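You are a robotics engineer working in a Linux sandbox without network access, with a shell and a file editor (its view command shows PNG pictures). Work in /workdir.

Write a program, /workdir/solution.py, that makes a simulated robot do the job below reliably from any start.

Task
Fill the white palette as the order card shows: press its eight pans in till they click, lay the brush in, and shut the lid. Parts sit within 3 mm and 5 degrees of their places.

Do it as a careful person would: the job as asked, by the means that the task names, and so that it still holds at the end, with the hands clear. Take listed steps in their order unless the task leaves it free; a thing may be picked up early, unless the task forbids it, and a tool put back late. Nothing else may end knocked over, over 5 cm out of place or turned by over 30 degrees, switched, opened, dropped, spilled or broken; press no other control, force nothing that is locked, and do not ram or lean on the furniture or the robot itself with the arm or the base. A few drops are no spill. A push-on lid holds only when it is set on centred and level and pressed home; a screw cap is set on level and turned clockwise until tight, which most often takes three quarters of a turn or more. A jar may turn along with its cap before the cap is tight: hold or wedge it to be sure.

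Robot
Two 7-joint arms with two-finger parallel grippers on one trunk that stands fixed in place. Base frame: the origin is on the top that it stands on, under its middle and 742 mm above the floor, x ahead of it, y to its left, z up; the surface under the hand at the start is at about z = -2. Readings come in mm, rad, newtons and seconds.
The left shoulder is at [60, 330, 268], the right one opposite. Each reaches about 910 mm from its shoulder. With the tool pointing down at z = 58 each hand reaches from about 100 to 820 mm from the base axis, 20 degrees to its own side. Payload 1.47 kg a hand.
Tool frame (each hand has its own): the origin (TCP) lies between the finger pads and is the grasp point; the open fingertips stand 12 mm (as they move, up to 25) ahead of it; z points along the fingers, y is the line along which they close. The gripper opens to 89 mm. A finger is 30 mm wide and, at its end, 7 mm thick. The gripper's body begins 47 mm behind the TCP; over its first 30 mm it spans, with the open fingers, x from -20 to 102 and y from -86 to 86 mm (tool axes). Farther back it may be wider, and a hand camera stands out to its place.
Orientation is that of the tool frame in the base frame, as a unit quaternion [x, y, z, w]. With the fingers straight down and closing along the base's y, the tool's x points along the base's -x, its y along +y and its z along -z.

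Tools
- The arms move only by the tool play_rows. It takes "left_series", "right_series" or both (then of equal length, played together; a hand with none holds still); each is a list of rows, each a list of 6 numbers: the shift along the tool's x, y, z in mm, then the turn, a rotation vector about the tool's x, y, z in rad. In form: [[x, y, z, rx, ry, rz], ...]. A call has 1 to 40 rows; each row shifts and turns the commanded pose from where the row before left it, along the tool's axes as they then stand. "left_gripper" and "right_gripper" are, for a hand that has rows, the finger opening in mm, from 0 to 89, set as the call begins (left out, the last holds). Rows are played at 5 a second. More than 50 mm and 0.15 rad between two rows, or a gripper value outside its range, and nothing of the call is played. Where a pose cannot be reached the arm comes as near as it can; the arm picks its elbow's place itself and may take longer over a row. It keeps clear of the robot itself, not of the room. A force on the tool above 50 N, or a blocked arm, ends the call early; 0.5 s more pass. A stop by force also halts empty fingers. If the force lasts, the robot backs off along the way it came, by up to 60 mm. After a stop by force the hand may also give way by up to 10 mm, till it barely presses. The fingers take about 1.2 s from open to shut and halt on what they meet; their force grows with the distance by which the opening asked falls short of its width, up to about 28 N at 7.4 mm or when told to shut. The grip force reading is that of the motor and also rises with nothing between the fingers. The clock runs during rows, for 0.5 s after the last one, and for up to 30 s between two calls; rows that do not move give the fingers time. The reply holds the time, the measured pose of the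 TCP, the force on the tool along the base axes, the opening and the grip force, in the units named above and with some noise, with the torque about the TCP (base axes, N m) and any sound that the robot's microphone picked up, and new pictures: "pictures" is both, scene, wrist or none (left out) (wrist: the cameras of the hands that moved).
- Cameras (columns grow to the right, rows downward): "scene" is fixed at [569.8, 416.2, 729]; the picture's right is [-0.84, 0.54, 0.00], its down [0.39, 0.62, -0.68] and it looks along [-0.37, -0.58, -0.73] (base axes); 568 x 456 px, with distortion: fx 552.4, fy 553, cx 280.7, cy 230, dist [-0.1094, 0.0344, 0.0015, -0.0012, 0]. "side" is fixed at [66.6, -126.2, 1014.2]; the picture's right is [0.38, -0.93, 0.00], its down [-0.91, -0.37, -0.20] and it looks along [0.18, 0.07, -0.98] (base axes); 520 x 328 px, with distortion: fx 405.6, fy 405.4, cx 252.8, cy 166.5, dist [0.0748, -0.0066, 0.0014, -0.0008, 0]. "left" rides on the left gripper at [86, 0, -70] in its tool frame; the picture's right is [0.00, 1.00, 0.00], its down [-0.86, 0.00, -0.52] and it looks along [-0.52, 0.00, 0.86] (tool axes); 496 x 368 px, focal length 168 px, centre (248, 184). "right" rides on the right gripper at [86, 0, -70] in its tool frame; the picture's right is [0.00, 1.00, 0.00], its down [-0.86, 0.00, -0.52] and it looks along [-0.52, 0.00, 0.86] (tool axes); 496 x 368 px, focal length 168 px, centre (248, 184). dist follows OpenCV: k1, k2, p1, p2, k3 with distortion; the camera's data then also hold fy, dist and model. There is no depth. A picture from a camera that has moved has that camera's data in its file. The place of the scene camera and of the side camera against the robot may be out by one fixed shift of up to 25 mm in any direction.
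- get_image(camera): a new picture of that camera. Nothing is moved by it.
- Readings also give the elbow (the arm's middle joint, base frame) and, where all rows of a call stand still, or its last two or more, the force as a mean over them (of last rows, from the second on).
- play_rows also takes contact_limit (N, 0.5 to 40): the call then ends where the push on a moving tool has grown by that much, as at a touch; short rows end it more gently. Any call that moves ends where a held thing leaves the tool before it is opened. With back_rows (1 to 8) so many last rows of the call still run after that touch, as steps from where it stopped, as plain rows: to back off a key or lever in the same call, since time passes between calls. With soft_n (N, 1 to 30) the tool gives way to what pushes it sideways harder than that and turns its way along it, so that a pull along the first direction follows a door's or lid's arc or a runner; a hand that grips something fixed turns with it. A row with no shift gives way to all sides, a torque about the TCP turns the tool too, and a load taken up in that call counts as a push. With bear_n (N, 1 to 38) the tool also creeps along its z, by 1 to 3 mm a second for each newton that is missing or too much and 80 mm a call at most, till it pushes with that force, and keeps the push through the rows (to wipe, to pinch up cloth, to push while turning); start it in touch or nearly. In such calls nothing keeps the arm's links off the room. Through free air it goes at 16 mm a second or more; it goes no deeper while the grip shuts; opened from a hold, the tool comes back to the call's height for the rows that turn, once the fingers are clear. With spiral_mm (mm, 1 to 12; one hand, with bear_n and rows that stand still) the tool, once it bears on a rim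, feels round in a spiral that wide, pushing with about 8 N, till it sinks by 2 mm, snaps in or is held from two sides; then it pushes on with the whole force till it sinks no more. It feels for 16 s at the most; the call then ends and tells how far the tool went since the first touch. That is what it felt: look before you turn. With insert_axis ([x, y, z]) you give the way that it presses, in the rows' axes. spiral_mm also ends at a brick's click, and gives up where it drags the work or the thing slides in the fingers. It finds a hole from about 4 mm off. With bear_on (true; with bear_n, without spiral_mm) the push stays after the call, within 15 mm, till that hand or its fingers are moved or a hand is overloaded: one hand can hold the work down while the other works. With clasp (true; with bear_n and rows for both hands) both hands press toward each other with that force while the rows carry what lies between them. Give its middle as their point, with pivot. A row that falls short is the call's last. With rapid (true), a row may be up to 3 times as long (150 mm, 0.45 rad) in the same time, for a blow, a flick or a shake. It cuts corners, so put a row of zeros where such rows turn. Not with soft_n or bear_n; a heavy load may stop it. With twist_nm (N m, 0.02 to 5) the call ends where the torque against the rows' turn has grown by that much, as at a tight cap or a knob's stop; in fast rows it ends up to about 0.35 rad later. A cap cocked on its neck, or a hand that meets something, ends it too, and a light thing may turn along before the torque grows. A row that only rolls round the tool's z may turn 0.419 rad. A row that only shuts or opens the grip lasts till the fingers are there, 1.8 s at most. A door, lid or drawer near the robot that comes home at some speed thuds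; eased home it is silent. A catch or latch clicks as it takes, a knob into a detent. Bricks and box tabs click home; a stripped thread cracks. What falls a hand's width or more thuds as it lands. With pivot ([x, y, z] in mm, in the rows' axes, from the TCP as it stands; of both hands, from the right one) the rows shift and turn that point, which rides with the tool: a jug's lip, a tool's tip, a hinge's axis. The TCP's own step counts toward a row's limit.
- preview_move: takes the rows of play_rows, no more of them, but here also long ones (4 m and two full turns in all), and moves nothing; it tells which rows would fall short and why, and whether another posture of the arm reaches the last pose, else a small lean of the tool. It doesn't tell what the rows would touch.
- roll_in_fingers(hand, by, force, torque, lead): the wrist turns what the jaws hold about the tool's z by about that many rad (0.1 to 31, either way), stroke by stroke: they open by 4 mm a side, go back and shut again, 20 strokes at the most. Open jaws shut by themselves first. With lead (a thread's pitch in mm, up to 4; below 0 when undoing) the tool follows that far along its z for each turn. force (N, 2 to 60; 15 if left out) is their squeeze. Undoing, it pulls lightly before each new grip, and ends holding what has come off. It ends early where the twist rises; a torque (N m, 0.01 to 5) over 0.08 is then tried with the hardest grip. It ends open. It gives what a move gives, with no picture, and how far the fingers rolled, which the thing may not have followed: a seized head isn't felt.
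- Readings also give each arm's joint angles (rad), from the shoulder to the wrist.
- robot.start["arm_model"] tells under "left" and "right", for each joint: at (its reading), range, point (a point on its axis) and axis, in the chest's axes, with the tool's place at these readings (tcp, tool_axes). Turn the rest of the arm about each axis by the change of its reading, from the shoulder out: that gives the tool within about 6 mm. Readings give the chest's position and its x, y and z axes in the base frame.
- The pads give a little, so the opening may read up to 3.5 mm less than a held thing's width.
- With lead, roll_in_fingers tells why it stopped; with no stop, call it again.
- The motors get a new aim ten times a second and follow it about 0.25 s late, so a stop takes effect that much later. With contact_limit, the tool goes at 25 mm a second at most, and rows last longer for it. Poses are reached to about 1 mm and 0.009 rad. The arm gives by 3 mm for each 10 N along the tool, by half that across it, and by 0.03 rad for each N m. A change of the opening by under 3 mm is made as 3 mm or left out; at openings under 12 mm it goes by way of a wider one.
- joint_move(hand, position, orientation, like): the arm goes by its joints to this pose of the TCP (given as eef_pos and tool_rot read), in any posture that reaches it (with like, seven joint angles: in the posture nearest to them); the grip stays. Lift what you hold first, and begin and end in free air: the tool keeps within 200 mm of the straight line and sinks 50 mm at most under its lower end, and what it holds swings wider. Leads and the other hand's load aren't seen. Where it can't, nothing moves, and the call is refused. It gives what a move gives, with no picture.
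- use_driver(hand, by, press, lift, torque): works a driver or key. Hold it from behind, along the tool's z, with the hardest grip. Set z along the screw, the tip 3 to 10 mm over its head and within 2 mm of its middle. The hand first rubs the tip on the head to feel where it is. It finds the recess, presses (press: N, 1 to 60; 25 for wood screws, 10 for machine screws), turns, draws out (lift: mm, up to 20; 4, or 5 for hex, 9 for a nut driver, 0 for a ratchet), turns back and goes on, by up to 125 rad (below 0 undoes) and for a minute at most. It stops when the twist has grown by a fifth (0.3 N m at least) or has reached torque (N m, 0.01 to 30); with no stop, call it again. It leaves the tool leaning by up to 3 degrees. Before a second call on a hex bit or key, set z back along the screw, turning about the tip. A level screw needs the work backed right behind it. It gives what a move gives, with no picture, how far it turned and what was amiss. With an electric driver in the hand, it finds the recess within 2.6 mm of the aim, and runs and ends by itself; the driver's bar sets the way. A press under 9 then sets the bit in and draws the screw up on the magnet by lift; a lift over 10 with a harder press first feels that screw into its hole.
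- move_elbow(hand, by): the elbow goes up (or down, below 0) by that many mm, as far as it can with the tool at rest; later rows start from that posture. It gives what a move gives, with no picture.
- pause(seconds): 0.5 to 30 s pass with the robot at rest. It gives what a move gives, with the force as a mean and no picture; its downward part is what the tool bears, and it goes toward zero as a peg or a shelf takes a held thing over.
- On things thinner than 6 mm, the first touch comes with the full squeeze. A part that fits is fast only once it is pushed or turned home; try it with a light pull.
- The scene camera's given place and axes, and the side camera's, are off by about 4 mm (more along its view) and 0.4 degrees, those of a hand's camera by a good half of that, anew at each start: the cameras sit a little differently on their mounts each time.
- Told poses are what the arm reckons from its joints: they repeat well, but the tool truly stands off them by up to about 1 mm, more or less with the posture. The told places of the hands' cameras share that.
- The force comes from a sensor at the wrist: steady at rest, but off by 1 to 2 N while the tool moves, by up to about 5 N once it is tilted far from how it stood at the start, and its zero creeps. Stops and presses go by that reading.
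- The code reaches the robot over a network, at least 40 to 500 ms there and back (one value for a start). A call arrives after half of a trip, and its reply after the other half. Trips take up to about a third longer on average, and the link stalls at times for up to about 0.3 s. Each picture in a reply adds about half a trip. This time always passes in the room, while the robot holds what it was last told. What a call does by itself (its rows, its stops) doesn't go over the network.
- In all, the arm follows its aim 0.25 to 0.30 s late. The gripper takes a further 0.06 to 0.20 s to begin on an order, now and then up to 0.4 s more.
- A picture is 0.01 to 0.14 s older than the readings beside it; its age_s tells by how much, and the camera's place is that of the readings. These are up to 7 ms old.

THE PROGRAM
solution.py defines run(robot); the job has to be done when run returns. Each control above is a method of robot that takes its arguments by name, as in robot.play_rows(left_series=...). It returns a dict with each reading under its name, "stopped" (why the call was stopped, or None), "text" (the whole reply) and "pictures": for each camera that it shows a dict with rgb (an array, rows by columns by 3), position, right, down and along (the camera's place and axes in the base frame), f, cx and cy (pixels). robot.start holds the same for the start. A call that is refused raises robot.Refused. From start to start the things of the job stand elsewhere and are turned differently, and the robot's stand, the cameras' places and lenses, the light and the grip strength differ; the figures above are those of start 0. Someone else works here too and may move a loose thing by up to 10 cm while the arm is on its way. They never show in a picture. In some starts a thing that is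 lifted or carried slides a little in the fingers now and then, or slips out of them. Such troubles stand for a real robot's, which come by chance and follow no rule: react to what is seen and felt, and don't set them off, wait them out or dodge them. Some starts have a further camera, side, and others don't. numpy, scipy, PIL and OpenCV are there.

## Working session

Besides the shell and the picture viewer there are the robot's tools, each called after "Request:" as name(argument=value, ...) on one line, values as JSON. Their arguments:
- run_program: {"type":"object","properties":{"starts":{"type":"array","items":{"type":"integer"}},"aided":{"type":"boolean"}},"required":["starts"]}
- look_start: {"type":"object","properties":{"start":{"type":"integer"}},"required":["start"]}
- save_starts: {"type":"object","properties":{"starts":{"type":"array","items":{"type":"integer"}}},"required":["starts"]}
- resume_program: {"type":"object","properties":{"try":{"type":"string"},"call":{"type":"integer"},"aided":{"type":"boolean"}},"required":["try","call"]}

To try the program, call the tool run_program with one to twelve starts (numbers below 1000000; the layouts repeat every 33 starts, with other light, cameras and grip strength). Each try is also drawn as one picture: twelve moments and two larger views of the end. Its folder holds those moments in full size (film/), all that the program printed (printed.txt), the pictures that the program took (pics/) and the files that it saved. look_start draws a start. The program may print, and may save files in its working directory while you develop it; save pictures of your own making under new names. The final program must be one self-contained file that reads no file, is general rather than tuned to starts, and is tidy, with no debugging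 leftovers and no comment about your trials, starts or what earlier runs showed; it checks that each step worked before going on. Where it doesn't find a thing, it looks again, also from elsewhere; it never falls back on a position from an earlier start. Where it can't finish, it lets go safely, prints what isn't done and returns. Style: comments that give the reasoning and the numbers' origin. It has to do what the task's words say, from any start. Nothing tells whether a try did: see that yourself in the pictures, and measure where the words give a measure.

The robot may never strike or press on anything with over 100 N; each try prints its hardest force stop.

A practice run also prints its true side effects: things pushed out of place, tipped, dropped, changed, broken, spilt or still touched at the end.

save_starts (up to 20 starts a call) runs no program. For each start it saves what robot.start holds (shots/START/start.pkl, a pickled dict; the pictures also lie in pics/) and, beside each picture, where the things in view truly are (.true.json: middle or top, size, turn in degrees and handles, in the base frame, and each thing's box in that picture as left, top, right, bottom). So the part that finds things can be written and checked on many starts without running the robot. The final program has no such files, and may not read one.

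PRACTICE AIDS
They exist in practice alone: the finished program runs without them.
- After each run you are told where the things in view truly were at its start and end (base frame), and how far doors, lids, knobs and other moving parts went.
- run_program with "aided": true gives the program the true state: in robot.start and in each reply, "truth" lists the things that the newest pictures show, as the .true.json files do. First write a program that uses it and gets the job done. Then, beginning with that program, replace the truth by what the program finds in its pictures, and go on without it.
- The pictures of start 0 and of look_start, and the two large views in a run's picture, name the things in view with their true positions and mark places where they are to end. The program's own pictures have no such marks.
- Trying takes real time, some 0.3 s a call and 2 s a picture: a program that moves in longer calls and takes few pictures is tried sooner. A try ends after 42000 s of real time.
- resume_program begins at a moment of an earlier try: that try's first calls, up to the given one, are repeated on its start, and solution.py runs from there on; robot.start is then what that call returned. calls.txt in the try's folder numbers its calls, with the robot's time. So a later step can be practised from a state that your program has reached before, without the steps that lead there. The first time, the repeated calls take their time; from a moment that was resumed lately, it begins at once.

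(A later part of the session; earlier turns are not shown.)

```bash
cd /workdir && cat src/s6_eyes.py
```

```text
# =============================================================================================
# Looking round
# =============================================================================================
CAMERA = np.array([86., 0., -70.])  # in the tool frame
AREA = (-70, -800), (560, 720)  # all of the table that the hands can reach
# The left hand's first round as (x, y, z, yaw, tilt): the card, then the table from its middle outward.
TOUR = [(330, 110, 230, -2.95, -.7), (250, 120, 250, -np.pi / 2, 0), (310, 340, 250, -np.pi / 2, 0),
        (200, 520, 250, np.pi / 2, 0)]
MISSING, GLIMPSED, SEEN = range(3)
LEAST_SCORE = .35  # things in plain view score 0.5 to 0.85, and the bare table nothing


def card_block(face, width=CARD_WIDTH):
    return Box(face.at(0, CARD_LENGTH / 2, -75), face.R, (width, CARD_LENGTH, 150))


class Eyes:
    """Takes pictures with the hand cameras and keeps the room up to date with what they show."""

    def __init__(self, robot, arms, room):
        self.robot, self.arms, self.room = robot, arms, room
        self.offset, self.table_colour = {}, {}
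        # The loose things, look-alikes first: the brush has the colour of one pan, its stand of another.
        self.trust = dict.fromkeys(['brush', 'stand', *PAN_COLOURS], MISSING)
        self.taken = set()  # those in a hand or in their place
        self.dropped = set()  # the pans that may lie any way up
        self.misses, self.mirages = [], []
        self.palette_lost = False
        self.rng = np.random.default_rng(0)

    def shoot(self, hand):
        picture = self.robot.get_image(camera=hand)['pictures'][hand]
        return picture, self.arms.pose(hand), self.arms.opening(hand), self.room.posture

    def view(self, hand, shot=None):
        view = View(*(shot or self.shoot(hand)), self.offset[hand])
        label(view, table_colour(view, self.room, self.table_colour[hand]))
        return view

    def tour(self, hand, shift):
        """One hand's round of views, which also tell how its camera sits and sees the table."""
        shots, side = [], SIDE[hand]
        self.arms.park(OTHER[hand])
        for *p, yaw, tilt in TOUR:
            pose = (p + shift) * [1, side, 1], pointing_down(yaw * side, tilt)
            found = best_posture(self.room, hand, *pose, hand_spheres(89))
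            if found is not None:
                self.arms.travel(hand, found[0])
                shots.append(self.shoot(hand))
        if not shots:
            raise Setback(f'the {hand} hand gets no view of the table')
        views = [View(*shot, np.zeros(3)) for shot in shots]
        errors, shares = map(np.array, zip(*map(camera_error, views)))
        self.offset[hand] = np.median(errors[shares >= .8 * shares.max()], 0)
        self.table_colour[hand] = table_colour(min(views, key=lambda view: np.hypot(*view.p[:2])), self.room)
        return [self.view(hand, shot) for shot in shots]

    def survey(self, shift):
        """Find everything; returns the colours that the card asks for."""
        room, arms = self.room, self.arms
        for hand in HANDS:
            if arms.pose(hand)[0][2] < 315:  # the card, the tallest thing, ends at 265
                arms.move(hand, np.r_[arms.aim[hand][0][:2], 320], step=45)
        # Till they are found, the card may lean anywhere ahead, and cartons or the lid stand anywhere.
        room.fixed = [card_block(card_at(400, 0), 900), Box((300, 0, 50), np.eye(3), (900, 1800, 130))]
        inner_first = sorted(HANDS, key=lambda hand: SIDE[hand] * arms.pose(hand)[0][1])
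        views = [view for hand in inner_first for view in self.tour(hand, shift)]
        if not self.refind_palette(views, *AREA):
            raise Setback("the palette isn't in sight")
        room.lid_angle = find_lid_angle(views, room)
        score, face = find_card([view for view in views if view.R[0, 2] > .3], room.table)
        order = read_card(views, face) if score > .4 else None  # the card scores 1 or more
        if order is None:
            raise Setback("the order card isn't in sight")
        room.fixed = [card_block(face)] + find_cartons(views, room.table, (250, -900), (720, 900))
        self.notice(views, *AREA, 1.5)
        return order

    def refind_palette(self, views, low, high, hidden=()):
        score, rough = find_palette(TopView(views, self.room.table + DECK[2], low, high, 3., hidden), self.room.filled)
        return score > .35 and self.refit_palette(views, rough, hidden)

    def refit_palette(self, views, rough, hidden):
        palette = fit_palette(views, self.room, rough, hidden)
        if palette is not None:
            self.room.palette, self.room.table = palette, palette.p[2]
        return palette is not None

    def check_palette(self, view, hidden=()):
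        """Measure the palette anew; False if it isn't where it was, so that plans have to change."""
        old = self.room.palette
        if not (self.refit_palette([view], old, [*hidden, *lid_frame(self.room)])
                or self.refind_palette([view], old.p[:2] - 240, old.p[:2] + 240, hidden)):
            self.palette_lost = True
            raise Setback("the palette isn't where it was")
        new = self.room.palette
        return np.linalg.norm(new.p - old.p) + 100 * abs(wrap(new.yaw - old.yaw)) < 12

    def check_lid(self, hand):
        """Measure the lid from right above its edge, and the palette if the hand leaves enough of it in view."""
        room, view = self.room, self.view(hand)
        self.refit_palette([view], room.palette, lid_frame(room))
        angle = find_lid_angle([view], room)
        self.palette_lost = abs(angle - room.lid_angle) > .22  # it may have sagged by 0.16
        if self.palette_lost:
            raise Setback("the lid isn't where it should be")
        room.lid_angle = angle

    def seek_palette(self):
        """Find the palette and its lid anew, from two sides at least."""
        room, views = self.room, []
        for _ in range(6):
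            views += self.look_at(room.palette.at(*self.rng.uniform(-40, 40, 2) + [0, 40], 40), (220, 290))
            if len(views) > 1 and (self.refit_palette(views, room.palette, lid_frame(room))
                                   or self.refind_palette(views, *AREA)):
                room.lid_angle, self.palette_lost = find_lid_angle(views, room), False
                return
        raise Setback("the palette isn't in sight")

    def notice(self, views, low, high, step):
        """Bring the loose things up to date. One that is missing stays an obstacle where it was."""
        room, (low, high) = self.room, np.clip([low, high], *AREA)
        top = TopView(views, room.table + 9, low, high + step, step, [room.deck(12), *lid_frame(room), *room.fixed])
        for mirage in self.mirages:
            top.hide(mirage)
        for name in [name for name in self.trust if name not in self.taken | self.dropped]:
            old, score = room.things.get(name), 0
            if old is not None and top.sees(old) > .5:
                score, thing = find_thing(top, name, old)
                if score < LEAST_SCORE * top.sees(old) ** 3:
                    self.trust[name] = MISSING
            # What only one view shows at a new place may be a reflection.
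            confirmed = score >= LEAST_SCORE or len(views) > 1
            if score < LEAST_SCORE and self.trust[name] != SEEN:
                (score, thing), old = find_thing(top, name), None
                score *= name != 'white' or not self.dropped or shows_white(views, thing)
            if score >= LEAST_SCORE:
                trust = SEEN if confirmed and score > .45 and top.sees(thing) > .95 else GLIMPSED
                # A glimpse is no reason to doubt a good look, unless it shows that the thing has shifted.
                shifted = old is not None and np.linalg.norm(thing.p - old.p) > 12
                if trust >= self.trust[name] + (old is None) or shifted:
                    room.things[name], self.trust[name] = thing, trust
            if name not in PAN_COLOURS and self.trust[name]:
                top.hide(room.things[name])

    def take(self, name):
        del self.room.things[name]
        self.taken.add(name)

    def put(self, name, thing, trust):
        if trust == MISSING and name in PAN_COLOURS:
            self.dropped.add(name)
        self.room.things[name], self.trust[name] = thing, MISSING if name in self.dropped else trust
        self.taken.discard(name)

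    def missed(self, name):
        """A thing couldn't be had where it seemed to lie; the third time, that was something else."""
        thing, self.trust[name] = self.room.things[name], MISSING
        self.misses.append(thing)
        if sum(np.linalg.norm(thing.p - miss.p) < 15 for miss in self.misses) > 2:
            self.mirages.append(thing)

    def glance(self, view):
        middle = (view.p + view.origin)[:2] / 2
        self.notice([view], middle - 190, middle + 190, 1.2)

    def brush_on_deck(self, view):
        """The brush if it lies on the palette, else None."""
        room = self.room
        hidden = [room.seat(well) for well in room.filled] + lid_frame(room)
        top = TopView([view], room.table + 13, room.palette.p[:2] - 150, room.palette.p[:2] + 150, 1., hidden)
        score, brush = find_thing(top, 'brush', on_table=False)
        return brush if score > LEAST_SCORE and room.over_deck(brush.p) else None

    def look_at(self, point, heights=(170, 250), side=(0, 0, 0)):
        """A list with a new view of a point, from that side if possible; empty if no hand can get one."""
        room, rng = self.room, self.rng
        blinds = STAND + room.fixed + lid_frame(room)
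        blinds += [Box(SHOULDER[hand] * [1, 1, .6], np.eye(3), (100, 100, 320), 50) for hand in HANDS]
        options = []
        for _ in range(150):
            R = pointing_down(rng.uniform(-np.pi, np.pi))
            # These directions lie in the sharp part of the picture, ahead of the fingers.
            camera = point + rng.uniform(*heights) * R @ [rng.uniform(.1, .55), rng.uniform(-.7, .7), -1]
            hidden = (box_distance(np.linspace(point + 22 * RING[::2], camera, 35), blinds) < 1).any(0).mean()
            distance = np.linalg.norm(camera - point)
            options.append((hidden + distance / 600 - (camera - point) @ side / distance / 2, camera - R @ CAMERA, R))
        for _, p, R in sorted(options, key=lambda option: option[0]):
            for hand in sorted(HANDS, key=lambda hand: np.linalg.norm(self.arms.pose(hand)[0] - p)):
                reach = plan_reach(room, hand, p + R[:, 2], R, self.arms.opening(hand), back=1.)
                # Folded as far as it goes, an arm is often refused for being too near itself.
                if reach is not None and reach.cost < .7 and reach.posture[3] < 3.1:
                    self.arms.approach(reach)
                    return [self.view(hand)]
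        return []

    def examine(self, name, place):
        """Look for a dropped pan round a place from three sides, then closely for how it lies."""
        room, pan, all_views = self.room, Box(place, np.eye(3), PAN), []
        for half, heights in ((170, (170, 220)), (45, (110, 170))):
            sides = pan.R[:, 0], pan.R[:, 1], -pan.R[:, 0]
            views = [view for side in sides for view in self.look_at(pan.p, heights, side)]
            if not views:
                return
            all_views += views
            area = pan.p[:2] - half, pan.p[:2] + half
            self.notice(views, pan.p[:2] - 200, pan.p[:2] + 200, 1.2)
            others = [Box(box.p, box.R, box.size + 2) for other, box in room.things.items() if self.trust[other]]
            score, pan = find_dropped_pan(views, room, name, *area, others + self.mirages + room.fixed)
            # The table and the palette's lines score up to 0.09, a pan mostly over 0.25.
            if score < .11 or (pan.p[:2].clip(*AREA) != pan.p[:2]).any():
                return
            room.things[name] = pan
        flat = pan.size[2] == PAN[2]
        if flat and self.trust['white'] != SEEN and not faces_forward(views, pan, name) and shows_white(all_views, pan):
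            name = 'white'  # it isn't the one that was sought
        forward = faces_forward(all_views if flat else views, pan, name)
        room.things[name] = Box(pan.p, pan.R @ turn(2, np.pi * (not forward)), pan.size)
        room.rolls[name], self.trust[name] = 2 * (not forward) if flat else 1, SEEN
        if not room.rolls[name] and not room.over_deck(pan.p):
            self.dropped.discard(name)

    def peer(self, name, place):
        """Look for a thing round a place. A glimpse of it counts if a second look bears it out."""
        room = self.room
        for second in (False, True):
            for view in self.look_at(place):
                self.glance(view)
                brush = self.brush_on_deck(view) if name == 'brush' and not self.trust[name] else None
                if brush is not None:
                    self.put(name, brush, SEEN)
            if self.trust[name] != GLIMPSED:
                return
            if second:
                self.trust[name] = SEEN if np.linalg.norm(room.things[name].p - place) < 15 else MISSING
            place = room.things[name].p

    def seek(self, name):
        """Make sure of where a thing is: look where it was, where things hide, then everywhere."""
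        room = self.room
        nooks = [room.palette.at(u, 95, 0)[:2] for u in (-70, 70)]
        nooks += [(x, y * side) for side in (1, -1) for x, y in ((-10, 420), (10, 170))]
        rest = [(x, y * side) for side in (1, -1) for x, y in ((180, 90), (370, 90), (370, 300), (180, 300),
                                                               (130, 500), (330, 500), (230, 670))]
        places = [np.r_[xy, room.table + 9] for xy in nooks + rest]
        if name in room.things:
            last = room.things[name].p
            places = [last, last] + sorted(places, key=lambda place: np.linalg.norm(place - last))
        while self.trust[name] != SEEN and places:
            (self.examine if name in self.dropped else self.peer)(name, places.pop(0))
        if self.trust[name] != SEEN:
            # The next search takes nothing for granted and, for a pan, goes by the other sign.
            self.misses, self.mirages = [], []
            self.dropped ^= {name} & set(PAN_COLOURS)
            room.rolls[name] = 0
            raise Setback(f"the {name} one isn't to be found")
```

```bash
cd /workdir && cat src/s7_job.py
```

```text
# =============================================================================================
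# The job
# =============================================================================================
Held = collections.namedtuple('Held', 'hand name well grip load')  # load is its Box in the tool frame


class Job:
    def __init__(self, robot):
        self.room = Room()
        self.arms = Arms(robot, self.room)
        self.eyes = Eyes(robot, self.arms, self.room)
        self.held = None
        self.order = None
        self.clicked = set()  # the wells whose pan was heard to click
        self.upset = False  # a setback has still to be recovered from

    # ---- taking and laying down

    def carried(self):
        """The held thing in the base frame."""
        (p, R), load = self.arms.pose(self.held.hand), self.held.load
        return Box(p + R @ load.p, R @ load.R, load.size)

    def in_tool(self, hand, thing):
        p, R = self.arms.pose(hand)
        return Box((thing.p - p) @ R, R.T @ thing.R, thing.size)

    def descend(self, reach, p, R):
        """Down the planned way to a corrected pose, and on till something is felt; returns the way back."""
        arms, hand = self.arms, reach.hand
        way = [p + reach.back * share for share in (1, .7, .4, 6 / reach.back[2])]
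        ignore = ('deck', *reach.ignore, *self.room.things)
        if follow(self.room, hand, self.room.posture[hand], R, way, hand_spheres(reach.opening), ignore, -4) is None:
            raise Setback('the way down is no longer free')
        arms.move(hand, way[0], R)
        if not (arms.touch(hand, way[-1] - way[0], 5, 4) or arms.touch(hand, -17 * UP)):
            raise Setback('the hand feels no ground')
        return way[0]

    def lies_as_planned(self, name, option):
        """Take a close look at a thing before gripping it."""
        room, (_, grip, reach) = self.room, option
        planned = room.things[name]
        self.eyes.glance(self.eyes.view(reach.hand))
        thing, tool = room.things[name], hand_spheres(reach.opening)
        neighbours = [box for other, box in room.things.items() if other != name]
        return (self.eyes.trust[name] and np.linalg.norm(thing.p - planned.p) < 12
                and abs(wrap(thing.yaw - planned.yaw)) < .25
                and (box_distance(placed(tool, *grip.pose(thing)), neighbours) > tool[:, 3] - 2).all())

    def pick(self, name, well, option):
        """Take a thing: the fingertips feel for the ground beside it, rise a little and close."""
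        room, arms, (_, grip, reach) = self.room, self.arms, option
        hand, thing = reach.hand, room.things[name]
        (p, R), width = grip.pose(thing), grip.width(thing)
        above = self.descend(reach, p, R)
        felt, ground = arms.pose(hand)[0][2] + low_corner(R, reach.opening)[2], thing.p[2] - thing.size[2] / 2
        if not room.over_deck(thing.p):  # there they may as well have landed in a hollow or on a pan
            if felt > ground + 3.5:  # vision tells heights to about 2 mm
                self.eyes.trust[name] = MISSING
                raise Setback(f'the hand is stopped on its way to the {name} one')
            ground = felt
        rise = max(ground - felt, 0) + grip.tip_gap
        arms.shift(hand, (rise + low_corner(R, reach.opening)[2] - low_corner(R, width)[2]) * UP)
        # Asking for 8 mm less than the width gives the full grip.
        if abs(arms.set_opening(hand, width - 8) - width) > 2.5:
            arms.set_opening(hand, reach.opening)
            self.eyes.missed(name)
            raise Setback(f'the fingers missed the {name} one')
        load = self.in_tool(hand, Box([*thing.p[:2], ground + thing.size[2] / 2], thing.R, thing.size))
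        load.p[1] = 0  # the fingers centre what they grip
        if grip.rolling:
            load = Box(load.p, load.R @ turn(1, np.pi / 2), load.size[::-1])
            room.rolls[name] -= 1
        self.held = Held(hand, name, well, grip, load)
        self.eyes.take(name)
        arms.play(hand, [(point, R) for point in np.linspace(arms.aim[hand][0] + 5 * UP, above, 4)])

    def still_holds(self):
        return abs(self.arms.opening(self.held.hand) - self.held.grip.width(self.held.load)) < 4

    def forget_load(self, trust):
        """The held thing now lies under the hand."""
        thing, name = self.carried(), self.held.name
        thing.p[2] = self.room.table + thing.size[2] / 2 + DECK[2] * self.room.over_deck(thing.p)
        self.eyes.put(name, Box(thing.p, turn(2, thing.yaw), thing.size), trust)
        self.held = None

    def release(self, play):
        if not self.still_holds():
            raise Setback('the load is gone')
        self.arms.set_opening(self.held.hand, self.held.grip.width(self.held.load) + play)
        self.forget_load(SEEN)

    def lay_aside(self):
        hand, load, reach = self.held.hand, self.held.load, plan_aside(self.room, self.held, self.carried()).reach
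        if reach is None:
            raise Setback('there is no free spot on the table')
        with self.room.trying('spot', spot_name(reach.p)):
            self.arms.approach(reach, load)
            above = self.descend(reach, reach.p, reach.R)
        self.release(10)
        self.arms.move(hand, above, step=12)

    def fetch(self, name, well):
        """Get a thing into a hand in a grip in which it can go into its well."""
        room = self.room
        for _ in range(10):
            self.eyes.seek(name)
            option, angle = plan_fetch(room, name, well)
            if option.reach is None:
                self.eyes.missed(name)
                raise Setback(f'neither hand can reach the {name} one')
            if angle != room.lid_angle:
                self.swing_lid(angle)
                continue
            with room.trying(name, option.reach.hand, option.grip.tilt, option.grip.quarter):
                self.arms.approach(option.reach)
                if not self.lies_as_planned(name, option):
                    continue
                self.pick(name, well, option)
            if option.grip.final:
                return
            self.lay_aside()
        raise Setback(f'the {name} one keeps getting away')

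    # ---- the palette

    def placing(self, option):
        return self.room.trying(self.held.well, self.held.hand, option.grip.tilt, option.grip.quarter)

    def load_outline(self):
        thing = self.carried()
        return Box(thing.p, thing.R, thing.size + 5)

    def hover(self):
        """Bring the held thing over its place and measure the palette; returns (Option, View)."""
        hand, _, well, grip, load = self.held
        for _ in range(4):
            option = cheapest(place for place in plan_places(self.room, well, [hand])
                              if (place.grip.tilt, place.grip.shift) == (grip.tilt, grip.shift))
            if option.reach is None:
                break
            with self.placing(option):
                self.arms.approach(option.reach, load)
            if not self.still_holds():
                raise Setback('the load is gone')
            view = self.eyes.view(hand)
            if self.eyes.check_palette(view, [self.load_outline()]):
                return option, view
        raise Setback("the place can't be reached in this grip")

    def feel_into_well(self, hand, target):
        """Set the held pan down round the target, a TCP at the deck's height, till it sinks in.

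        The well leaves only 0.5 mm on each side, about what vision and the arm are good for.
        Each miss rules out the places round it, and the next try goes where most chance is left.
        """
        arms, axes = self.arms, self.room.palette.R[:, :2]
        offsets = patch((7, 5), spacing=.2)
        chance = (1 + ((offsets / [1.1, .8]) ** 2).sum(1)) ** -2.5
        fits = (abs(offsets[:, None] - offsets) < .45).all(2)
        for _ in range(14):
            (aim, R), stands = arms.aim[hand], arms.pose(hand)[0]
            goal = aim + target + axes @ offsets[(fits @ chance).argmax()] - stands
            # Always coming from the same side makes the joints stick in the same way.
            side = 2 * turn(2, heading(goal - SHOULDER[hand]))[:, 1]
            arms.play(hand, [(aim + 3 * UP, R), (goal + 4 * UP + side, R), (goal + 2 * UP, R)])
            arms.touch(hand, -7 * UP, step=.8)
            landed = arms.pose(hand)[0] - target
            if landed[2] < -1.3:
                return True
            chance[(abs(offsets - landed @ axes) < .45).all(1)] *= .1
        return False

    def insert(self, option, view):
        """Lower the held pan into its well and let go of it; returns the way back."""
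        room, arms, (_, grip, reach) = self.room, self.arms, option
        hand, name, well = self.held[:3]
        pan = find_held_pan(view, self.carried())
        if np.linalg.norm(pan.p - self.carried().p) > 4.5:  # the fingers would land on the next pan
            raise Setback(f'the {name} pan has slid in the fingers')
        self.held = self.held._replace(load=self.in_tool(hand, pan))
        # Set down 4 mm off on purpose, the pan stands on the deck. That gives the deck's height by
        # feel, and a picture in which the pan and its well compare without parallax.
        seat = room.seat(well, DECK[2])
        R = grip.pose(seat)[1]
        above = self.descend(reach, seat.at(0, 4, 0) - R @ self.held.load.p, R)
        view, stands = self.eyes.view(hand), arms.pose(hand)[0]
        if not self.eyes.check_palette(view, [self.load_outline()]):
            raise Setback('the palette has moved')
        seat, pan = room.seat(well, DECK[2]), self.carried()
        pan.p[2] = seat.p[2]
        if not self.feel_into_well(hand, stands + seat.p - find_held_pan(view, pan).p):
            raise Setback(f"the {name} pan doesn't go into its well")
        self.release(7)
        return above

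    def press_pan(self, hand, well, grip):
        """Press a pan that lies in its well till it clicks; returns how high its top came to stand.

        It would slide in the grip at 20 N, which is less than its catch may need, so the shut
        fingers press it from above: in the middle, and failing that toward either end.
        """
        room, arms = self.room, self.arms
        top, R = press_pose(room, well, grip)[0] + 6 * UP, arms.aim[hand][1]
        arms.move(hand, np.r_[arms.aim[hand][0][:2], top[2]])
        arms.set_opening(hand, 0)
        lowest = np.inf
        for v in (0, 7, -7, 0):
            arms.move(hand, top + v * room.palette.R[:, 1])
            arms.touch(hand, -12 * UP)
            lowest = arms.press(hand, 'snap', 3.5) + low_corner(R, 0)[2]
            if 'snap' in arms.heard:
                break
            arms.shift(hand, 3 * UP)
        return lowest - room.table

    def set_pan(self, name, well):
        room, arms = self.room, self.arms
        self.fetch(name, well)
        option, view = self.hover()
        hand = option.reach.hand
        with self.placing(option):
            above = self.insert(option, view)
            # A pan on its catch sticks so fast that it would lift the palette: it is never pulled out.
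            self.eyes.take(name)
            room.filled.add(well)
            height = self.press_pan(hand, well, option.grip)
        if 'snap' not in arms.heard and height > DECK[2] + PAN[2] - 1.8:  # on the rim, not 2.6 mm lower on the catch
            room.filled.discard(well)
            self.eyes.put(name, room.seat(well, DECK[2]), SEEN)
            raise Setback(f'the {name} pan has missed its well')
        arms.move(hand, above, step=15)

    def press_again(self, well):
        """Press a pan that was left on its catch, with whichever hand does that best."""
        room, arms, options = self.room, self.arms, []
        for hand, quarter, tilt in itertools.product(HANDS, range(4), (0, .25, -.25)):
            # Along the pan the shut fingers are narrower than it, so its neighbours take none of the force.
            grip = Grip(quarter, tilt, 0, True)
            reach = plan_reach(room, hand, *press_pose(room, well, grip), 0, ('deck',)) if tilt or quarter % 2 else None
            if reach is not None:
                options.append(Option(reach.cost + 2 * abs(tilt) + room.doubt(well, hand, tilt, quarter), grip, reach))
        _, grip, reach = cheapest(options)
        if reach is None:
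            raise Setback(f'neither hand can reach the {self.order[well]} pan')
        with room.trying(well, reach.hand, grip.tilt, grip.quarter):
            arms.approach(reach)
            if not self.eyes.check_palette(self.eyes.view(reach.hand)):
                raise Setback('the palette has moved')
            self.press_pan(reach.hand, well, grip)
            if 'snap' not in arms.heard:
                raise Setback(f"the {self.order[well]} pan doesn't click")
        arms.shift(reach.hand, reach.back, step=15)

    def fill(self, well):
        if well not in self.room.filled:
            self.set_pan(self.order[well], well)
        if 'snap' not in self.arms.heard:
            self.press_again(well)
        self.clicked.add(well)

    def lay_brush(self):
        room, arms = self.room, self.arms
        self.fetch('brush', None)
        option, view = self.hover()
        hand, seat = self.held.hand, room.seat(None)
        R = option.grip.pose(seat)[1]
        load = self.in_tool(hand, find_held_brush(view, self.carried()))
        with self.placing(option):
            above = self.descend(option.reach, seat.p - R @ load.p, R)
        self.release(7)
        arms.move(hand, above, step=8)
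        view = self.eyes.view(hand)
        self.eyes.check_palette(view, [seat])
        brush, seat = self.eyes.brush_on_deck(view), room.seat(None)
        if brush is None:
            self.eyes.trust['brush'] = MISSING
            raise Setback("the brush isn't in its trough")
        room.things['brush'] = brush
        if np.linalg.norm(seat.local(brush.p)[:2]) > 3 or abs(wrap(brush.yaw - seat.yaw, np.pi)) > np.radians(4):
            raise Setback('the brush lies askew')
        self.eyes.take('brush')

    def push_lid(self, reach, u, target):
        """From the point above a planned start, push the lid along its arc, for the palette slides at 1 N."""
        room, arms, hand, R = self.room, self.arms, reach.hand, reach.R
        closing = target < room.lid_angle
        arms.move(hand, reach.p + reach.back)
        if arms.touch(hand, -reach.back, 4, 4):
            raise Setback('the fingers are stopped on their way to the lid')
        angles = np.linspace(room.lid_angle, target, int(abs(target - room.lid_angle) / .06) + 2)
        arc = [lid_push(room, angle, closing, u, R) for angle in angles]
        points = [*np.linspace(arms.aim[hand][0], arc[0], 4)[1:-1], *arc]
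        self.eyes.palette_lost = True  # till the lid has been seen at its new angle
        if arms.play(hand, [(point, R) for point in points], contact_limit=9)['stopped']:
            arms.aim[hand] = arms.pose(hand)
        away = arms.aim[hand][0] + (6 if closing else -6) * room.lid(target).R[:, 2] * [1, 1, closing]
        arms.play(hand, [(away - rise * R[:, 2], R) for rise in (0, 10, 22, 35)])
        room.lid_angle = target

    def swing_lid(self, target):
        room, eyes = self.room, self.eyes
        for _ in range(4):
            plan, planned = plan_lid(room, target), room.lid()
            if plan is None:
                raise Setback('neither hand can reach the lid')
            reach, u, quarter = plan
            with room.trying('lid', reach.hand, u, quarter):
                self.arms.approach(reach)
                eyes.check_lid(reach.hand)
                if np.linalg.norm(room.lid().at(u, -45, 0) - planned.at(u, -45, 0)) < 7:
                    self.push_lid(reach, u, target)
                    eyes.check_lid(reach.hand)
                    return
        raise Setback('the lid keeps moving')

    def shut_lid(self):
        room, arms = self.room, self.arms
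        if 'click' in arms.heard:
            return
        if room.lid_angle > 1.2 and plan_lid(room, .1) is None:
            self.swing_lid(1.)
        if room.lid_angle > .2:
            self.swing_lid(.1)
        options = []
        for hand, quarter, tilt, u in itertools.product(HANDS, range(4), (0, .3, -.3), (0, 35, -35)):
            # The catch is at the middle of the front bar.
            R, way = pointing_down(room.palette.yaw + quarter * np.pi / 2, tilt), ('catch', hand, u, quarter)
            p = room.palette.at(u, HINGE[1] - LID_LENGTH + 7, HINGE[2] + LID_THICKNESS + 3) - low_corner(R, 0)
            reach = plan_reach(room, hand, p, R, 0, ('deck', 'lid'))
            if reach is not None:
                options.append(Option(reach.cost + 2 * abs(tilt) + abs(u) / 40 + room.doubt(*way), way, reach))
        _, way, reach = cheapest(options)
        if reach is None:
            raise Setback("neither hand can reach the lid's catch")
        with room.trying(*way):
            arms.approach(reach)
            above = self.descend(reach, reach.p, reach.R)
            arms.press(reach.hand, 'click', 1.)  # in longer steps the lid would slam home once the catch gives way
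            arms.move(reach.hand, above, step=15)
            if 'click' not in arms.heard:
                self.eyes.palette_lost = True
                raise Setback("the lid didn't click")

    # ---- the whole

    def recover(self):
        """Back to empty hands that are clear of everything, and to a palette whose place is known."""
        if self.held is not None and not self.still_holds():
            self.forget_load(MISSING)
        for hand in HANDS:
            self.arms.back_off(hand)
        if self.held is not None:
            self.lay_aside()
        if self.eyes.palette_lost:
            self.eyes.seek_palette()
        self.upset = False

    def attempt(self, step, *arguments, tries=7):
        """Repeat a step till it works; False if it never does."""
        for _ in range(tries):
            try:
                if self.upset:
                    self.recover()
                step(*arguments)
                return True
            except Setback as setback:
                self.upset = True
                print(f'Setback: {setback}')
        return False

    def survey(self):
        # A repeated round looks from other places.
        shift = self.eyes.rng.uniform(-50, 50, 3) * bool(self.eyes.offset)
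        self.order = self.eyes.survey(shift)

    def effort(self, well):
        name = self.order[well]
        return plan_fetch(self.room, name, well)[0].cost if self.eyes.trust[name] and name in self.room.things else np.inf

    def work(self):
        """Do the steps in their order; returns what isn't done."""
        if not self.attempt(self.survey):
            return ['the pans', 'the brush', 'the lid']
        for _ in range(2):  # a pan that fails gets another turn once the others are out of its way
            left = sorted(set(range(len(self.order))) - self.clicked)
            while left and (not self.upset or self.attempt(self.recover, tries=3)):
                # The row grows from one pan outward, so that each new pan has an empty well beside it.
                well = min([well for well in left if {well - 1, well + 1} & self.room.filled] or left, key=self.effort)
                left.remove(well)
                self.arms.heard = ''
                self.attempt(self.fill, well)
        missing = [f'the {name} pan' for well, name in enumerate(self.order) if well not in self.clicked]
        if missing or not self.attempt(self.lay_brush):
            return missing + ['the brush', 'the lid']
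        return [] if self.attempt(self.shut_lid) else ['the lid']

    def withdraw(self):
        """Leave the hands empty and clear. What couldn't be laid aside is set down where it is."""
        arms = self.arms
        if self.held is not None:
            self.attempt(self.recover, tries=2)
        if self.held is not None:
            with contextlib.suppress(Setback):
                arms.touch(self.held.hand, (self.room.table - self.carried().p[2]) * UP, 4, 4)
                self.release(10)
        for step, hand in itertools.product((arms.back_off, arms.park), HANDS):
            with contextlib.suppress(Setback):
                step(hand)


def run(robot):
    job = Job(robot)
    undone = job.work()
    job.withdraw()
    print('Not done: ' + ', '.join(undone) if undone else 'The palette is filled and shut.')
```

```bash
cd /workdir && cat src/s2_plan.py
```

```text
# =============================================================================================
# The room and the ways through it
# =============================================================================================
class Box:
    """A thing or an obstacle: its middle, axes and size. Rounding turns it into a cylinder."""

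    def __init__(self, p, R, size, rounding=0.):
        self.p, self.R, self.size = np.array(p, float), np.array(R, float), np.array(size, float)
        self.rounding = rounding

    @property
    def yaw(self):
        return heading(self.R[:, 1]) - np.pi / 2

    def at(self, *local):
        return self.p + self.R @ np.array(local, float)

    def local(self, points):
        return (points - self.p) @ self.R

    def spheres(self):
        """Spheres that fill the box, in its own frame."""
        r = self.size.min() / 2
        ticks = [np.linspace(r - side / 2, side / 2 - r, int(np.ceil(side / r / 2))) for side in self.size]
        return np.array([(*centre, r) for centre in itertools.product(*ticks)])


def box_distance(points, boxes):
    """Distance from each point to the nearest of the boxes, negative inside."""
    nearest = np.full(points.shape[:-1], np.inf)
    for box in boxes:
        x, y, z = np.moveaxis(abs(box.local(points)) - box.size / 2 + [box.rounding, box.rounding, 0], -1, 0)
        flat = np.hypot(x.clip(0), y.clip(0)) + np.maximum(x, y).clip(None, 0) - box.rounding
        nearest = np.minimum(nearest, np.hypot(flat.clip(0), z.clip(0)) + np.maximum(flat, z).clip(None, 0))
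    return nearest


def sphere_gap(a, radii_a, b, radii_b):
    """Smallest gap between two sets of spheres, for each posture."""
    squared = (a * a).sum(-1)[..., None] + (b * b).sum(-1)[..., None, :] - 2 * a @ np.swapaxes(b, -1, -2)
    return (np.sqrt(squared.clip(0)) - radii_a[:, None] - radii_b).min((-1, -2))


# The robot's fixed parts: the camera mast (foot, neck, plate, leaning pole), then each arm's
# flange and the sockets behind it.
STAND = [Box((0, 0, 25), np.eye(3), (114, 114, 54), 57), Box((0, 0, 75), np.eye(3), (96, 96, 56), 48),
         Box((-25, 0, 109), np.eye(3), (192, 58, 22)), Box((-69, 0, 370), turn(1, -.23), (44, 44, 520), 10)]
STAND += [Box((60, 330 * side, 6), np.eye(3), (128, 128, 24), 64) for side in (1, -1)]
STAND += [Box((2, 330 * side, 55), np.eye(3), (44, 70, 60)) for side in (1, -1)]
# Round the arms' feet the robot's guard keeps to coarser shapes; preview_move shows their size.
GUARDED = STAND + [Box((x, 330 * side, z), np.eye(3), size, rounding) for side in (1, -1)
                   for x, z, size, rounding in ((60, 50, (125, 125, 110), 31), (20, 61, (104, 116, 55), 52))]


class Room:
    """What is known about the table and the things on it."""

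    def __init__(self):
        self.table = -5.  # a first guess, as the robot stands on the table; vision and touch refine it
        self.things = {}  # the loose things by name
        self.rolls = collections.Counter()  # the quarter turns that a fallen pan needs to lie powder up
        self.palette = None
        self.lid_angle = None
        self.lid_sags = True  # left leaning back, it sinks to its stop as the palette is worked on
        self.filled = set()  # the wells with a pan in them
        self.fixed = []  # the card, the cartons and whatever else must stay untouched
        self.posture = {}
        self.failed = collections.Counter()

    @contextlib.contextmanager
    def trying(self, *way):
        """Counts a setback against a way of doing a step, given from the general to the particular."""
        try:
            yield
        except Setback:
            self.failed.update(way[:length] for length in range(2, len(way) + 1))
            raise

    def doubt(self, *way):
        """What a way costs for the setbacks that it and its kin have had, so that others get their turn."""
        return .5 * sum(self.failed[way[:length]] for length in range(2, len(way) + 1))

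    def changed(self, **changes):
        """A copy for trying out a plan."""
        room = copy.copy(self)
        room.things, room.posture = dict(self.things), dict(self.posture)
        vars(room).update(changes)
        return room

    def lid(self, angle=None):
        R = self.palette.R @ turn(0, -(self.lid_angle if angle is None else angle))
        length = LID_LENGTH + 6  # with its tab
        return Box(self.palette.at(*HINGE) + R @ [0, -length / 2, LID_THICKNESS / 2], R,
                   (DECK[0], length, LID_THICKNESS))

    def deck(self, height=16.):
        """The palette's base; by default as high as the pans and the brush stand in it."""
        return Box(self.palette.at(0, 0, height / 2), self.palette.R, (*DECK[:2], height))

    def seat(self, well, bottom=4.):
        """A pan in its well, or for None the brush in its trough, with its bottom that high."""
        if well is None:
            return Box(self.palette.at(0, TROUGH_V, bottom + BRUSH[2] / 2), self.palette.R, BRUSH)
        return Box(self.palette.at(WELL_U[well], WELL_V, bottom + PAN[2] / 2), self.palette.R, PAN)

    def over_deck(self, point):
        """Whether a pan with its middle there must lie at least partly on the palette."""
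        return (abs(self.palette.local(point))[:2] < DECK[:2] / 2 + 8).all()

    def obstacles(self, ignore=()):
        named = dict(self.things)
        if self.palette is not None:
            named.update(deck=self.deck(), lid=self.lid())
            if self.lid_sags and self.lid_angle > 1.9:
                named.update(sagged_lid=self.lid(LID_STOP))
        return GUARDED + self.fixed + [box for name, box in named.items() if name not in ignore]

    def clearance(self, hand, q, tool, ignore=()):
        """The least room round the arm in each posture. Ignoring 'table' lets the fingers touch it."""
        centres, radii = arm_spheres(hand, q, tool)
        ends = np.cumsum([len(spheres) for spheres in ARM_SPHERES])
        padded = radii + ARM_ROOM * (np.arange(len(radii)) < ends[-1])
        gap = sphere_gap(centres[:, ends[3] + 3:], padded[ends[3] + 3:], centres[:, :ends[1]], radii[:ends[1]])
        centres, radii, padded = centres[:, ends[0]:], radii[ends[0]:], padded[ends[0]:]
        other = arm_spheres(OTHER[hand], self.posture[OTHER[hand]], hand_spheres(89))
        gap = np.minimum(gap, sphere_gap(centres, radii, *other) - ROOM_BETWEEN_ARMS)
        above = centres[..., 2] - self.table
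        if 'table' in ignore:
            above[:, radii < 10] = np.inf
        return np.minimum(gap, (np.minimum(above, box_distance(centres, self.obstacles(ignore))) - padded).min(1))


def best_posture(room, hand, p, R, tool, ignore=(), wanted=12.):
    """The plainest posture for a pose that leaves room round the arm, with its cost, or None."""
    q = postures(hand, p, R)
    q = q[np.argsort(strain(q))]
    # With the arm swivelled flat or the wrist turned over, rows make the elbow wander.
    q = q[(abs(q[:, 2]) < 1.25) & (abs(q[:, 4]) < 1.5)]
    if not len(q):
        return None
    # What the hand itself runs into, no posture can mend.
    most = (box_distance(placed(tool, p, R), room.obstacles(ignore)) - tool[:, 3]).min()
    if most < 0:
        return None
    gap = room.clearance(hand, q[:1], tool, ignore)
    if gap[0] < min(wanted, most - .01):
        q = q[::len(q) // 16 + 1]
        gap = room.clearance(hand, q, tool, ignore)
    cost = strain(q[:len(gap)]) + 2 * (1 - gap / wanted).clip(0) ** 2 + 1e3 * (gap < 0)
    best = np.argmin(cost)
    return (q[best], cost[best]) if gap[best] >= 0 else None


def follow(room, hand, q, R, points, tool, ignore=(), least=0.):
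    """The last posture of a straight move through the points, or None if it can't be made."""
    path = [q]
    for p in points:
        q = nearest_posture(hand, p, R, q)
        if q is None or abs(q - path[-1])[3:].max() > .6:
            return None
        path.append(q)
    return q if room.clearance(hand, np.array(path[1:]), tool, ignore).min() >= least else None


def between(hand, a, b):
    """Postures on the joints' straight way from a to b, some 15 mm apart at the tool."""
    p = link_frames(hand, np.linspace(a, b, 9))[-1][0]
    length = np.linalg.norm(np.diff(p, axis=0), axis=1).sum() + 110 * abs(b - a).max()
    return np.linspace(a, b, int(length / 15) + 3)


def short_legs(hand, a, b):
    """Stops on the joints' straight way from a to b, so close together that joint_move keeps to it.

    It would take a way of its own where the tool strays 200 mm from a line or sinks by 50 mm, and
    it refuses to tilt a load by more than 1 rad at a time.
    """
    p, R = link_frames(hand, np.linspace(a, b, 17))[-1]
    if (np.linalg.norm(p - np.linspace(p[0], p[-1], 17), axis=1).max() < 140
            and p[:, 2].min() > p[[0, -1], 2].min() - 35 and np.ptp(np.arcsin(R[:, 2, 0])) < .85):
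        return [b]
    return short_legs(hand, a, (a + b) / 2) + short_legs(hand, (a + b) / 2, b)


def find_way(room, hand, goal, tool, spare, refused):
    """Postures that lead to the goal round all obstacles and refused postures, or None."""
    start = room.posture[hand]
    ends = np.array([start, goal])
    end_p, end_R = link_frames(hand, ends)[-1]
    end_gap = room.clearance(hand, ends, tool)

    def free(q):
        # Next to either end there need be no more room than there is at that end.
        away = np.linalg.norm(link_frames(hand, q)[-1][0][:, None] - end_p, axis=2)
        need = np.minimum((end_gap - 3 + .04 * away).min(1), spare)
        return ((room.clearance(hand, q, tool) >= np.maximum(need, min(end_gap.min() - 1, 0)))
                & (abs(q[:, None] - refused).max(2) > .1).all(1))

    if free(between(hand, start, goal)).all():
        return short_legs(hand, start, goal)
    # A roadmap of random postures, whose legs are checked only once a shortest way uses them.
    nodes = [start, goal]
    for (q, p, R), rise in itertools.product(zip(ends, end_p, end_R), (25, 60, 110, 180)):
        nodes += [nearest_posture(hand, p + rise * UP, R, q), nearest_posture(hand, p - rise * R[:, 2], R, q)]
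    nodes = [q for q in nodes if q is not None]
    rng, blocked, clear = np.random.default_rng(0), set(), set()
    bearings = [heading(p - SHOULDER[hand]) for p in end_p]
    for widen in (.2, .5, 1., 1.):
        for _ in range(30):
            bearing = rng.uniform(min(bearings) - widen, max(bearings) + widen)
            p = SHOULDER[hand] + turn(2, bearing)[:, 0] * rng.uniform(190, 560)
            p[2] = end_p[:, 2].min() + rng.uniform(0, 350 * widen)
            q = plain_posture(hand, p, pointing_down(bearing))
            if q is not None:
                q[6] = rng.choice([start[6], goal[6], rng.uniform(*sorted(ends[:, 6]))])
                nodes += [q] if free(q[None])[0] else []
        q = np.array(nodes)
        p = link_frames(hand, q)[-1][0] * [1, 1, 2]  # climbing counts double, so loads stay low
        length = np.linalg.norm(p[:, None] - p, axis=2) + 100 * abs(q[:, None] - q).max(2) + 100
        for _ in range(150):
            for i, j in blocked:
                length[i, j] = length[j, i] = 0
            before = dijkstra(length, indices=1, return_predecessors=True)[1]
            if before[0] < 0:
                break
            way = [0]
            while way[-1] != 1:
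                way.append(before[way[-1]])
            for leg in zip(way, way[1:]):
                if leg not in clear and not free(between(hand, q[leg[0]], q[leg[1]])).all():
                    blocked.add(leg)
                    break
                clear.add(leg)
            else:
                return [stop for i, j in zip(way, way[1:]) for stop in short_legs(hand, q[i], q[j])]
    return None


# Postures of an idle arm, upright and folded outward. Its shoulder bulges by 124 mm on one side,
# which these turn outward, backward or forward, out of the working arm's way.
PARKS = [np.array([q1, q2, -np.pi / 2 - q1, 2. - lean, 0, np.pi - 2, 0])
         for q1, q2, lean in ((-2.9, .25, .06), (1.3, -.25, .25), (-1.57, .25, .25))]


def parks(room, hand):
    """The parks for an arm, beginning with the one that it is in, if any."""
    return sorted(PARKS, key=lambda park: abs(park - room.posture[hand]).max() > .3)


class Reach:
    """A way to bring one hand to a pose: straight in from a point above, where it can look first."""

    def __init__(self, hand, p, R, opening, ignore, back, posture, cost, other):
        self.hand, self.p, self.R, self.opening = hand, p, R, opening
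        self.ignore = ignore  # what the hand may touch there
        self.back, self.posture = back, posture  # from the pose to that point, and the joints there
        self.cost, self.other = cost, other  # other is the idle arm's park


def plan_reach(room, hand, p, R, opening, ignore=(), back=40.):
    """How a hand can get to a pose with the other arm parked; None if it can't."""
    tool, ignore, other = hand_spheres(opening), ('table', *ignore), OTHER[hand]
    if (box_distance(placed(tool, p, R), room.obstacles(ignore)) < tool[:, 3]).any():
        return None
    best = None
    for rank, park in enumerate(parks(room, other)):
        extra = .3 if rank else .15 * (abs(park - room.posture[other]).max() > .3)
        if best is not None and best.cost < extra + .1:
            break
        trial = room.changed(posture={**room.posture, other: park})
        found = best_posture(trial, hand, p, R, tool, ignore)
        if found is None or (best is not None and best.cost <= found[1] + extra):
            continue
        for far, way in itertools.product((back, .6 * back), (-R[:, 2], UP)):
            q = follow(trial, hand, found[0], R, p + np.outer([.25, .5, .75, 1], far * way), tool, ignore)
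            if q is not None:
                best = Reach(hand, p, R, opening, ignore, far * way, q, found[1] + extra + .5 * (far < back), park)
                break
    return best


class Grip:
    """How a hand holds a thing.

    quarter counts quarter turns about the vertical, and shift moves the thing along the pads.
    A final grip is one in which it goes into the palette: the fingertips then stay 3 mm above
    its bottom, since a pan sinks 2.5 mm into its well before it meets the catch. In a rolling
    grip a pan is laid down a quarter turn on, with that face up which looked along its x.
    """

    def __init__(self, quarter, tilt, shift, final, rolling=False):
        self.quarter, self.tilt, self.shift, self.final, self.rolling = quarter, tilt, shift, final, rolling
        self.tip_gap = 3. if final else 1.5

    def width(self, thing):
        return thing.size[1 - self.quarter % 2]

    def pose(self, thing):
        yaw = thing.yaw + self.quarter * np.pi / 2
        R, width = pointing_down(yaw, self.tilt), self.width(thing)
        # Tilted fingers hold with their low corner, so that part of the pad goes to the middle.
        p = thing.p - self.shift * turn(2, yaw)[:, 0] - R @ [-10 * np.sin(2 * self.tilt), 0, finger_reach(width) - 4]
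        p[2] = thing.p[2] - thing.size[2] / 2 + self.tip_gap - low_corner(R, width)[2]
        return p, R


Option = collections.namedtuple('Option', 'cost grip reach')
NO_OPTION = Option(np.inf, None, None)


def cheapest(options):
    return min(options, key=lambda option: option.cost, default=NO_OPTION)


def press_pose(room, well, grip):
    """Where the shut fingers press a pan that was set in with that grip."""
    seat = room.seat(well, 5.5)
    p, R = grip.pose(seat)
    top = seat.at(0, 0, PAN[2] / 2) - low_corner(R, 0)
    return (top if grip.tilt else np.r_[p[:2], top[2]]), R


def plan_places(room, well, hands=HANDS):
    """The ways to set a pan into its well, or the brush into its trough."""
    seat, options = room.seat(well, 5.5), []
    for tilt, hand, quarter in itertools.product((0, .25, -.25, .45, .6), hands, (0, 2)):
        # Steep tilts are for wells right by the robot; they lean the way that keeps the camera on top.
        if tilt > .3 and cheapest(options).cost < 2 * tilt:
            break
        # The fingers are 10 mm wider than a pan and would land on its neighbour, so they stand out
        # toward an empty well. Tilted ones clear both neighbours.
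        for side in [0] if tilt or well is None else [side for side in (1, -1) if well + side not in room.filled]:
            grip = Grip(quarter, tilt, 4 * side * (quarter - 1), True)
            reach = plan_reach(room, hand, *grip.pose(seat), grip.width(seat) + 7, ('deck',))
            if reach and (well is None or plan_reach(room, hand, *press_pose(room, well, grip), 0, ('deck',))):
                options.append(Option(reach.cost + 2 * abs(tilt) + room.doubt(well, hand, tilt, quarter), grip, reach))
    return options


def plan_pick(room, name, hand, grip):
    """The way to take a thing in one grip, with the fingers as wide as its neighbours allow."""
    thing = room.things[name]
    ignore = (name, 'deck') if room.over_deck(thing.p) else (name,)
    for extra, play in ((0, 14), (.7, 8)):
        reach = plan_reach(room, hand, *grip.pose(thing), grip.width(thing) + play, ignore)
        if reach is not None:
            return Option(reach.cost + extra + room.doubt(name, hand, grip.tilt, grip.quarter), grip, reach)
    return NO_OPTION


def plan_onward_pick(room, name, places):
    """The best way to take a thing so that it can go straight on to one of the places, or be righted."""
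    if room.rolls[name]:
        # The hand leans toward the powder and holds the pan by its upper corner, so that the
        # fingertips stand out by only 2.5 mm beyond the face on which it is to lie.
        grip = Grip(0, -.55, room.things[name].size[0] / 2 - 20, False, rolling=True)
        pick = cheapest(plan_pick(room, name, hand, grip) for hand in HANDS)
        return pick._replace(cost=pick.cost + cheapest(places).cost)
    best, tried = NO_OPTION, set()
    for place in sorted(places, key=lambda option: option.cost):
        hand, tilt, shift = hold = place.reach.hand, place.grip.tilt, place.grip.shift
        if hold in tried or place.cost > best.cost - .1:
            continue
        tried.add(hold)
        pick = cheapest(plan_pick(room, name, hand, Grip(quarter, tilt, shift, True)) for quarter in (0, 2))
        best = cheapest([best, pick._replace(cost=pick.cost + place.cost)])
    return best


def plan_any_pick(room, name, limit):
    """The best way to take a thing anyhow, for less than limit."""
    quarters = (0, 2) if name == 'brush' or room.rolls[name] == 1 else range(4)  # no finger on the powder
    shifts = (0, 22, -22) if name == 'brush' else (0, 5, -5, 10, -10)
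    best = NO_OPTION
    for tilt, shift, quarter, hand in itertools.product((0, .25, -.25, .45, -.45, .65, -.62, .8), shifts, quarters, HANDS):
        extra = 2 * abs(tilt) + abs(shift) / 20
        if extra + .1 < min(limit, best.cost):
            pick = plan_pick(room, name, hand, Grip(quarter, tilt, shift, False))
            best = cheapest([best, pick._replace(cost=pick.cost + extra)])
    return best


def lies_flat(room, name):
    """False for a thing on the palette, and for a brush that may lean on something."""
    thing = room.things[name]
    if name != 'brush':
        return not room.over_deck(thing.p)
    axis = np.linspace(thing.at(-62, 0, 0), thing.at(62, 0, 0), 20)
    return box_distance(axis, room.obstacles((name,))[len(GUARDED):]).min() > 2


def plan_fetch(room, name, well):
    """The best next step toward putting a thing in, as (Option, angle for the lid).

    A grip that isn't final means laying the thing aside and taking it anew, which costs 1.2;
    swinging the lid out of the way or back costs 1.
    """
    bare = room.changed()
    del bare.things[name]
    open_angle = LID_OPEN if room.lid_angle < LID_OPEN - .12 else room.lid_angle
    open_places = plan_places(bare.changed(lid_angle=open_angle), well)
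    best, best_angle = NO_OPTION, room.lid_angle
    for angle in [room.lid_angle] + [a for a in (open_angle, 1.75, 1.4, 1.05, .8) if abs(a - room.lid_angle) > .1]:
        swing = float(angle != room.lid_angle)
        if swing + cheapest(open_places).cost >= best.cost:
            break
        trial = room.changed(lid_angle=angle)
        places = open_places if angle == open_angle else plan_places(bare.changed(lid_angle=angle), well)
        pick = plan_onward_pick(trial, name, places) if lies_flat(room, name) else NO_OPTION
        later = 1.2 + min(cheapest(places).cost, cheapest(open_places).cost + 1)
        aside = plan_any_pick(trial, name, min(pick.cost, best.cost - swing) - later)
        pick = cheapest([pick, aside._replace(cost=aside.cost + later)])
        if pick.cost + swing < best.cost:
            best, best_angle = pick._replace(cost=pick.cost + swing), angle
    return best, best_angle


def spot_name(point):
    return tuple(point[:2] // 60)


def plan_aside(room, held, carried):
    """A free spot for the thing in the hand, from which it can be taken in the grip that it needs next."""
    hand, name, well, grip, load = held
    # Whichever way the table stands, it covers this area between the arms.
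    spots = np.array([(x, y, room.table + load.size[2] / 2) for x in range(150, 401, 15) for y in range(-270, 271, 15)])
    space = np.minimum(*(box_distance(spots + height * UP, room.obstacles()) for height in (0, 70)))
    space -= load.size.max() / 2
    merit = space.clip(None, 75) - .04 * np.linalg.norm(spots - carried.p, axis=1) - 1e3 * (space < 15)
    after = room.changed(lid_angle=max(room.lid_angle, LID_OPEN - .03))
    places, best = plan_places(after, well), NO_OPTION
    while merit.max() > -500 and best.cost > cheapest(places).cost + .6:
        spot = spots[merit.argmax()]
        merit[np.linalg.norm(spots - spot, axis=1) < 60] = -1e3
        for spin in np.radians([0, 45, -45, 90, -90, 135, -135, 180]):
            after.things[name] = thing = Box(spot, turn(2, carried.yaw + spin), load.size)
            R, width = thing.R @ load.R.T, grip.width(thing)
            p = spot - R @ load.p
            p[2] = max(p[2], room.table - low_corner(R, width)[2])
            reach = plan_reach(room, hand, p, R, width + 10)
            if reach is not None and reach.cost < best.cost:
                onward = min(plan_onward_pick(after, name, places).cost, 20)
                best = cheapest([best, Option(reach.cost + onward + .05 * abs(spin) + 2 * room.doubt('spot', spot_name(reach.p)), grip, reach)])
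    return best


def lid_push(room, angle, closing, u, R):
    """The TCP of shut fingers that push the lid at that angle, 14 mm in from its free edge."""
    F, v = room.palette.R @ turn(0, -angle), room.palette.R[:, 1]
    rim = room.palette.at(u, *HINGE[1:]) + F @ [0, -LID_LENGTH - 2, LID_THICKNESS * closing]
    # They push the edge with their side, except where the lid's top faces up at them.
    tip = rim + 14 * (F[:, 1] if closing and F[:, 2] @ R[:, 2] < 0 else R[:, 2])
    tip += (1 if closing else -1) * (abs(v @ R[:, :2]) @ [15, 8]) * v
    return tip - R[:, 2] * finger_reach(0) + 15 * abs(R[2, 0]) * UP


def plan_lid(room, target):
    """How to push the lid along its arc to an angle, as (Reach, u, quarter), or None."""
    sense = np.sign(target - room.lid_angle)
    angles = np.linspace(room.lid_angle, target, 5)
    room = room.changed(lid_sags=False)
    choices = itertools.product((0, .3, -.3), (0, 45, -45, 92, -92), (.17, .1), range(4), HANDS)
    best, least = None, np.inf
    for tilt, u, run_up, quarter, hand in choices:
        extra = 2 * abs(tilt) + abs(u) / 120 + .5 * (run_up < .17) + room.doubt('lid', hand, u, quarter)
        if extra + .1 >= least:
            continue
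        R = pointing_down(room.palette.yaw + quarter * np.pi / 2, tilt)
        reach = plan_reach(room, hand, lid_push(room, angles[0] - sense * run_up, sense < 0, u, R), R, 0)
        if reach is None or reach.cost + extra >= least:
            continue
        q, trial = reach.posture, room.changed(posture={**room.posture, OTHER[hand]: reach.other})
        for angle in angles:
            # The lid is taken to be a little ahead, so that the intended touch doesn't count.
            trial.lid_angle, p = angle + .12 * sense, lid_push(room, angle, sense < 0, u, R)
            q = follow(trial, hand, q, R, [p - 30 * R[:, 2], p], hand_spheres(0), ('deck',))
            if q is None:
                break
        else:
            best, least = (reach, u, quarter), reach.cost + extra
    return best
```

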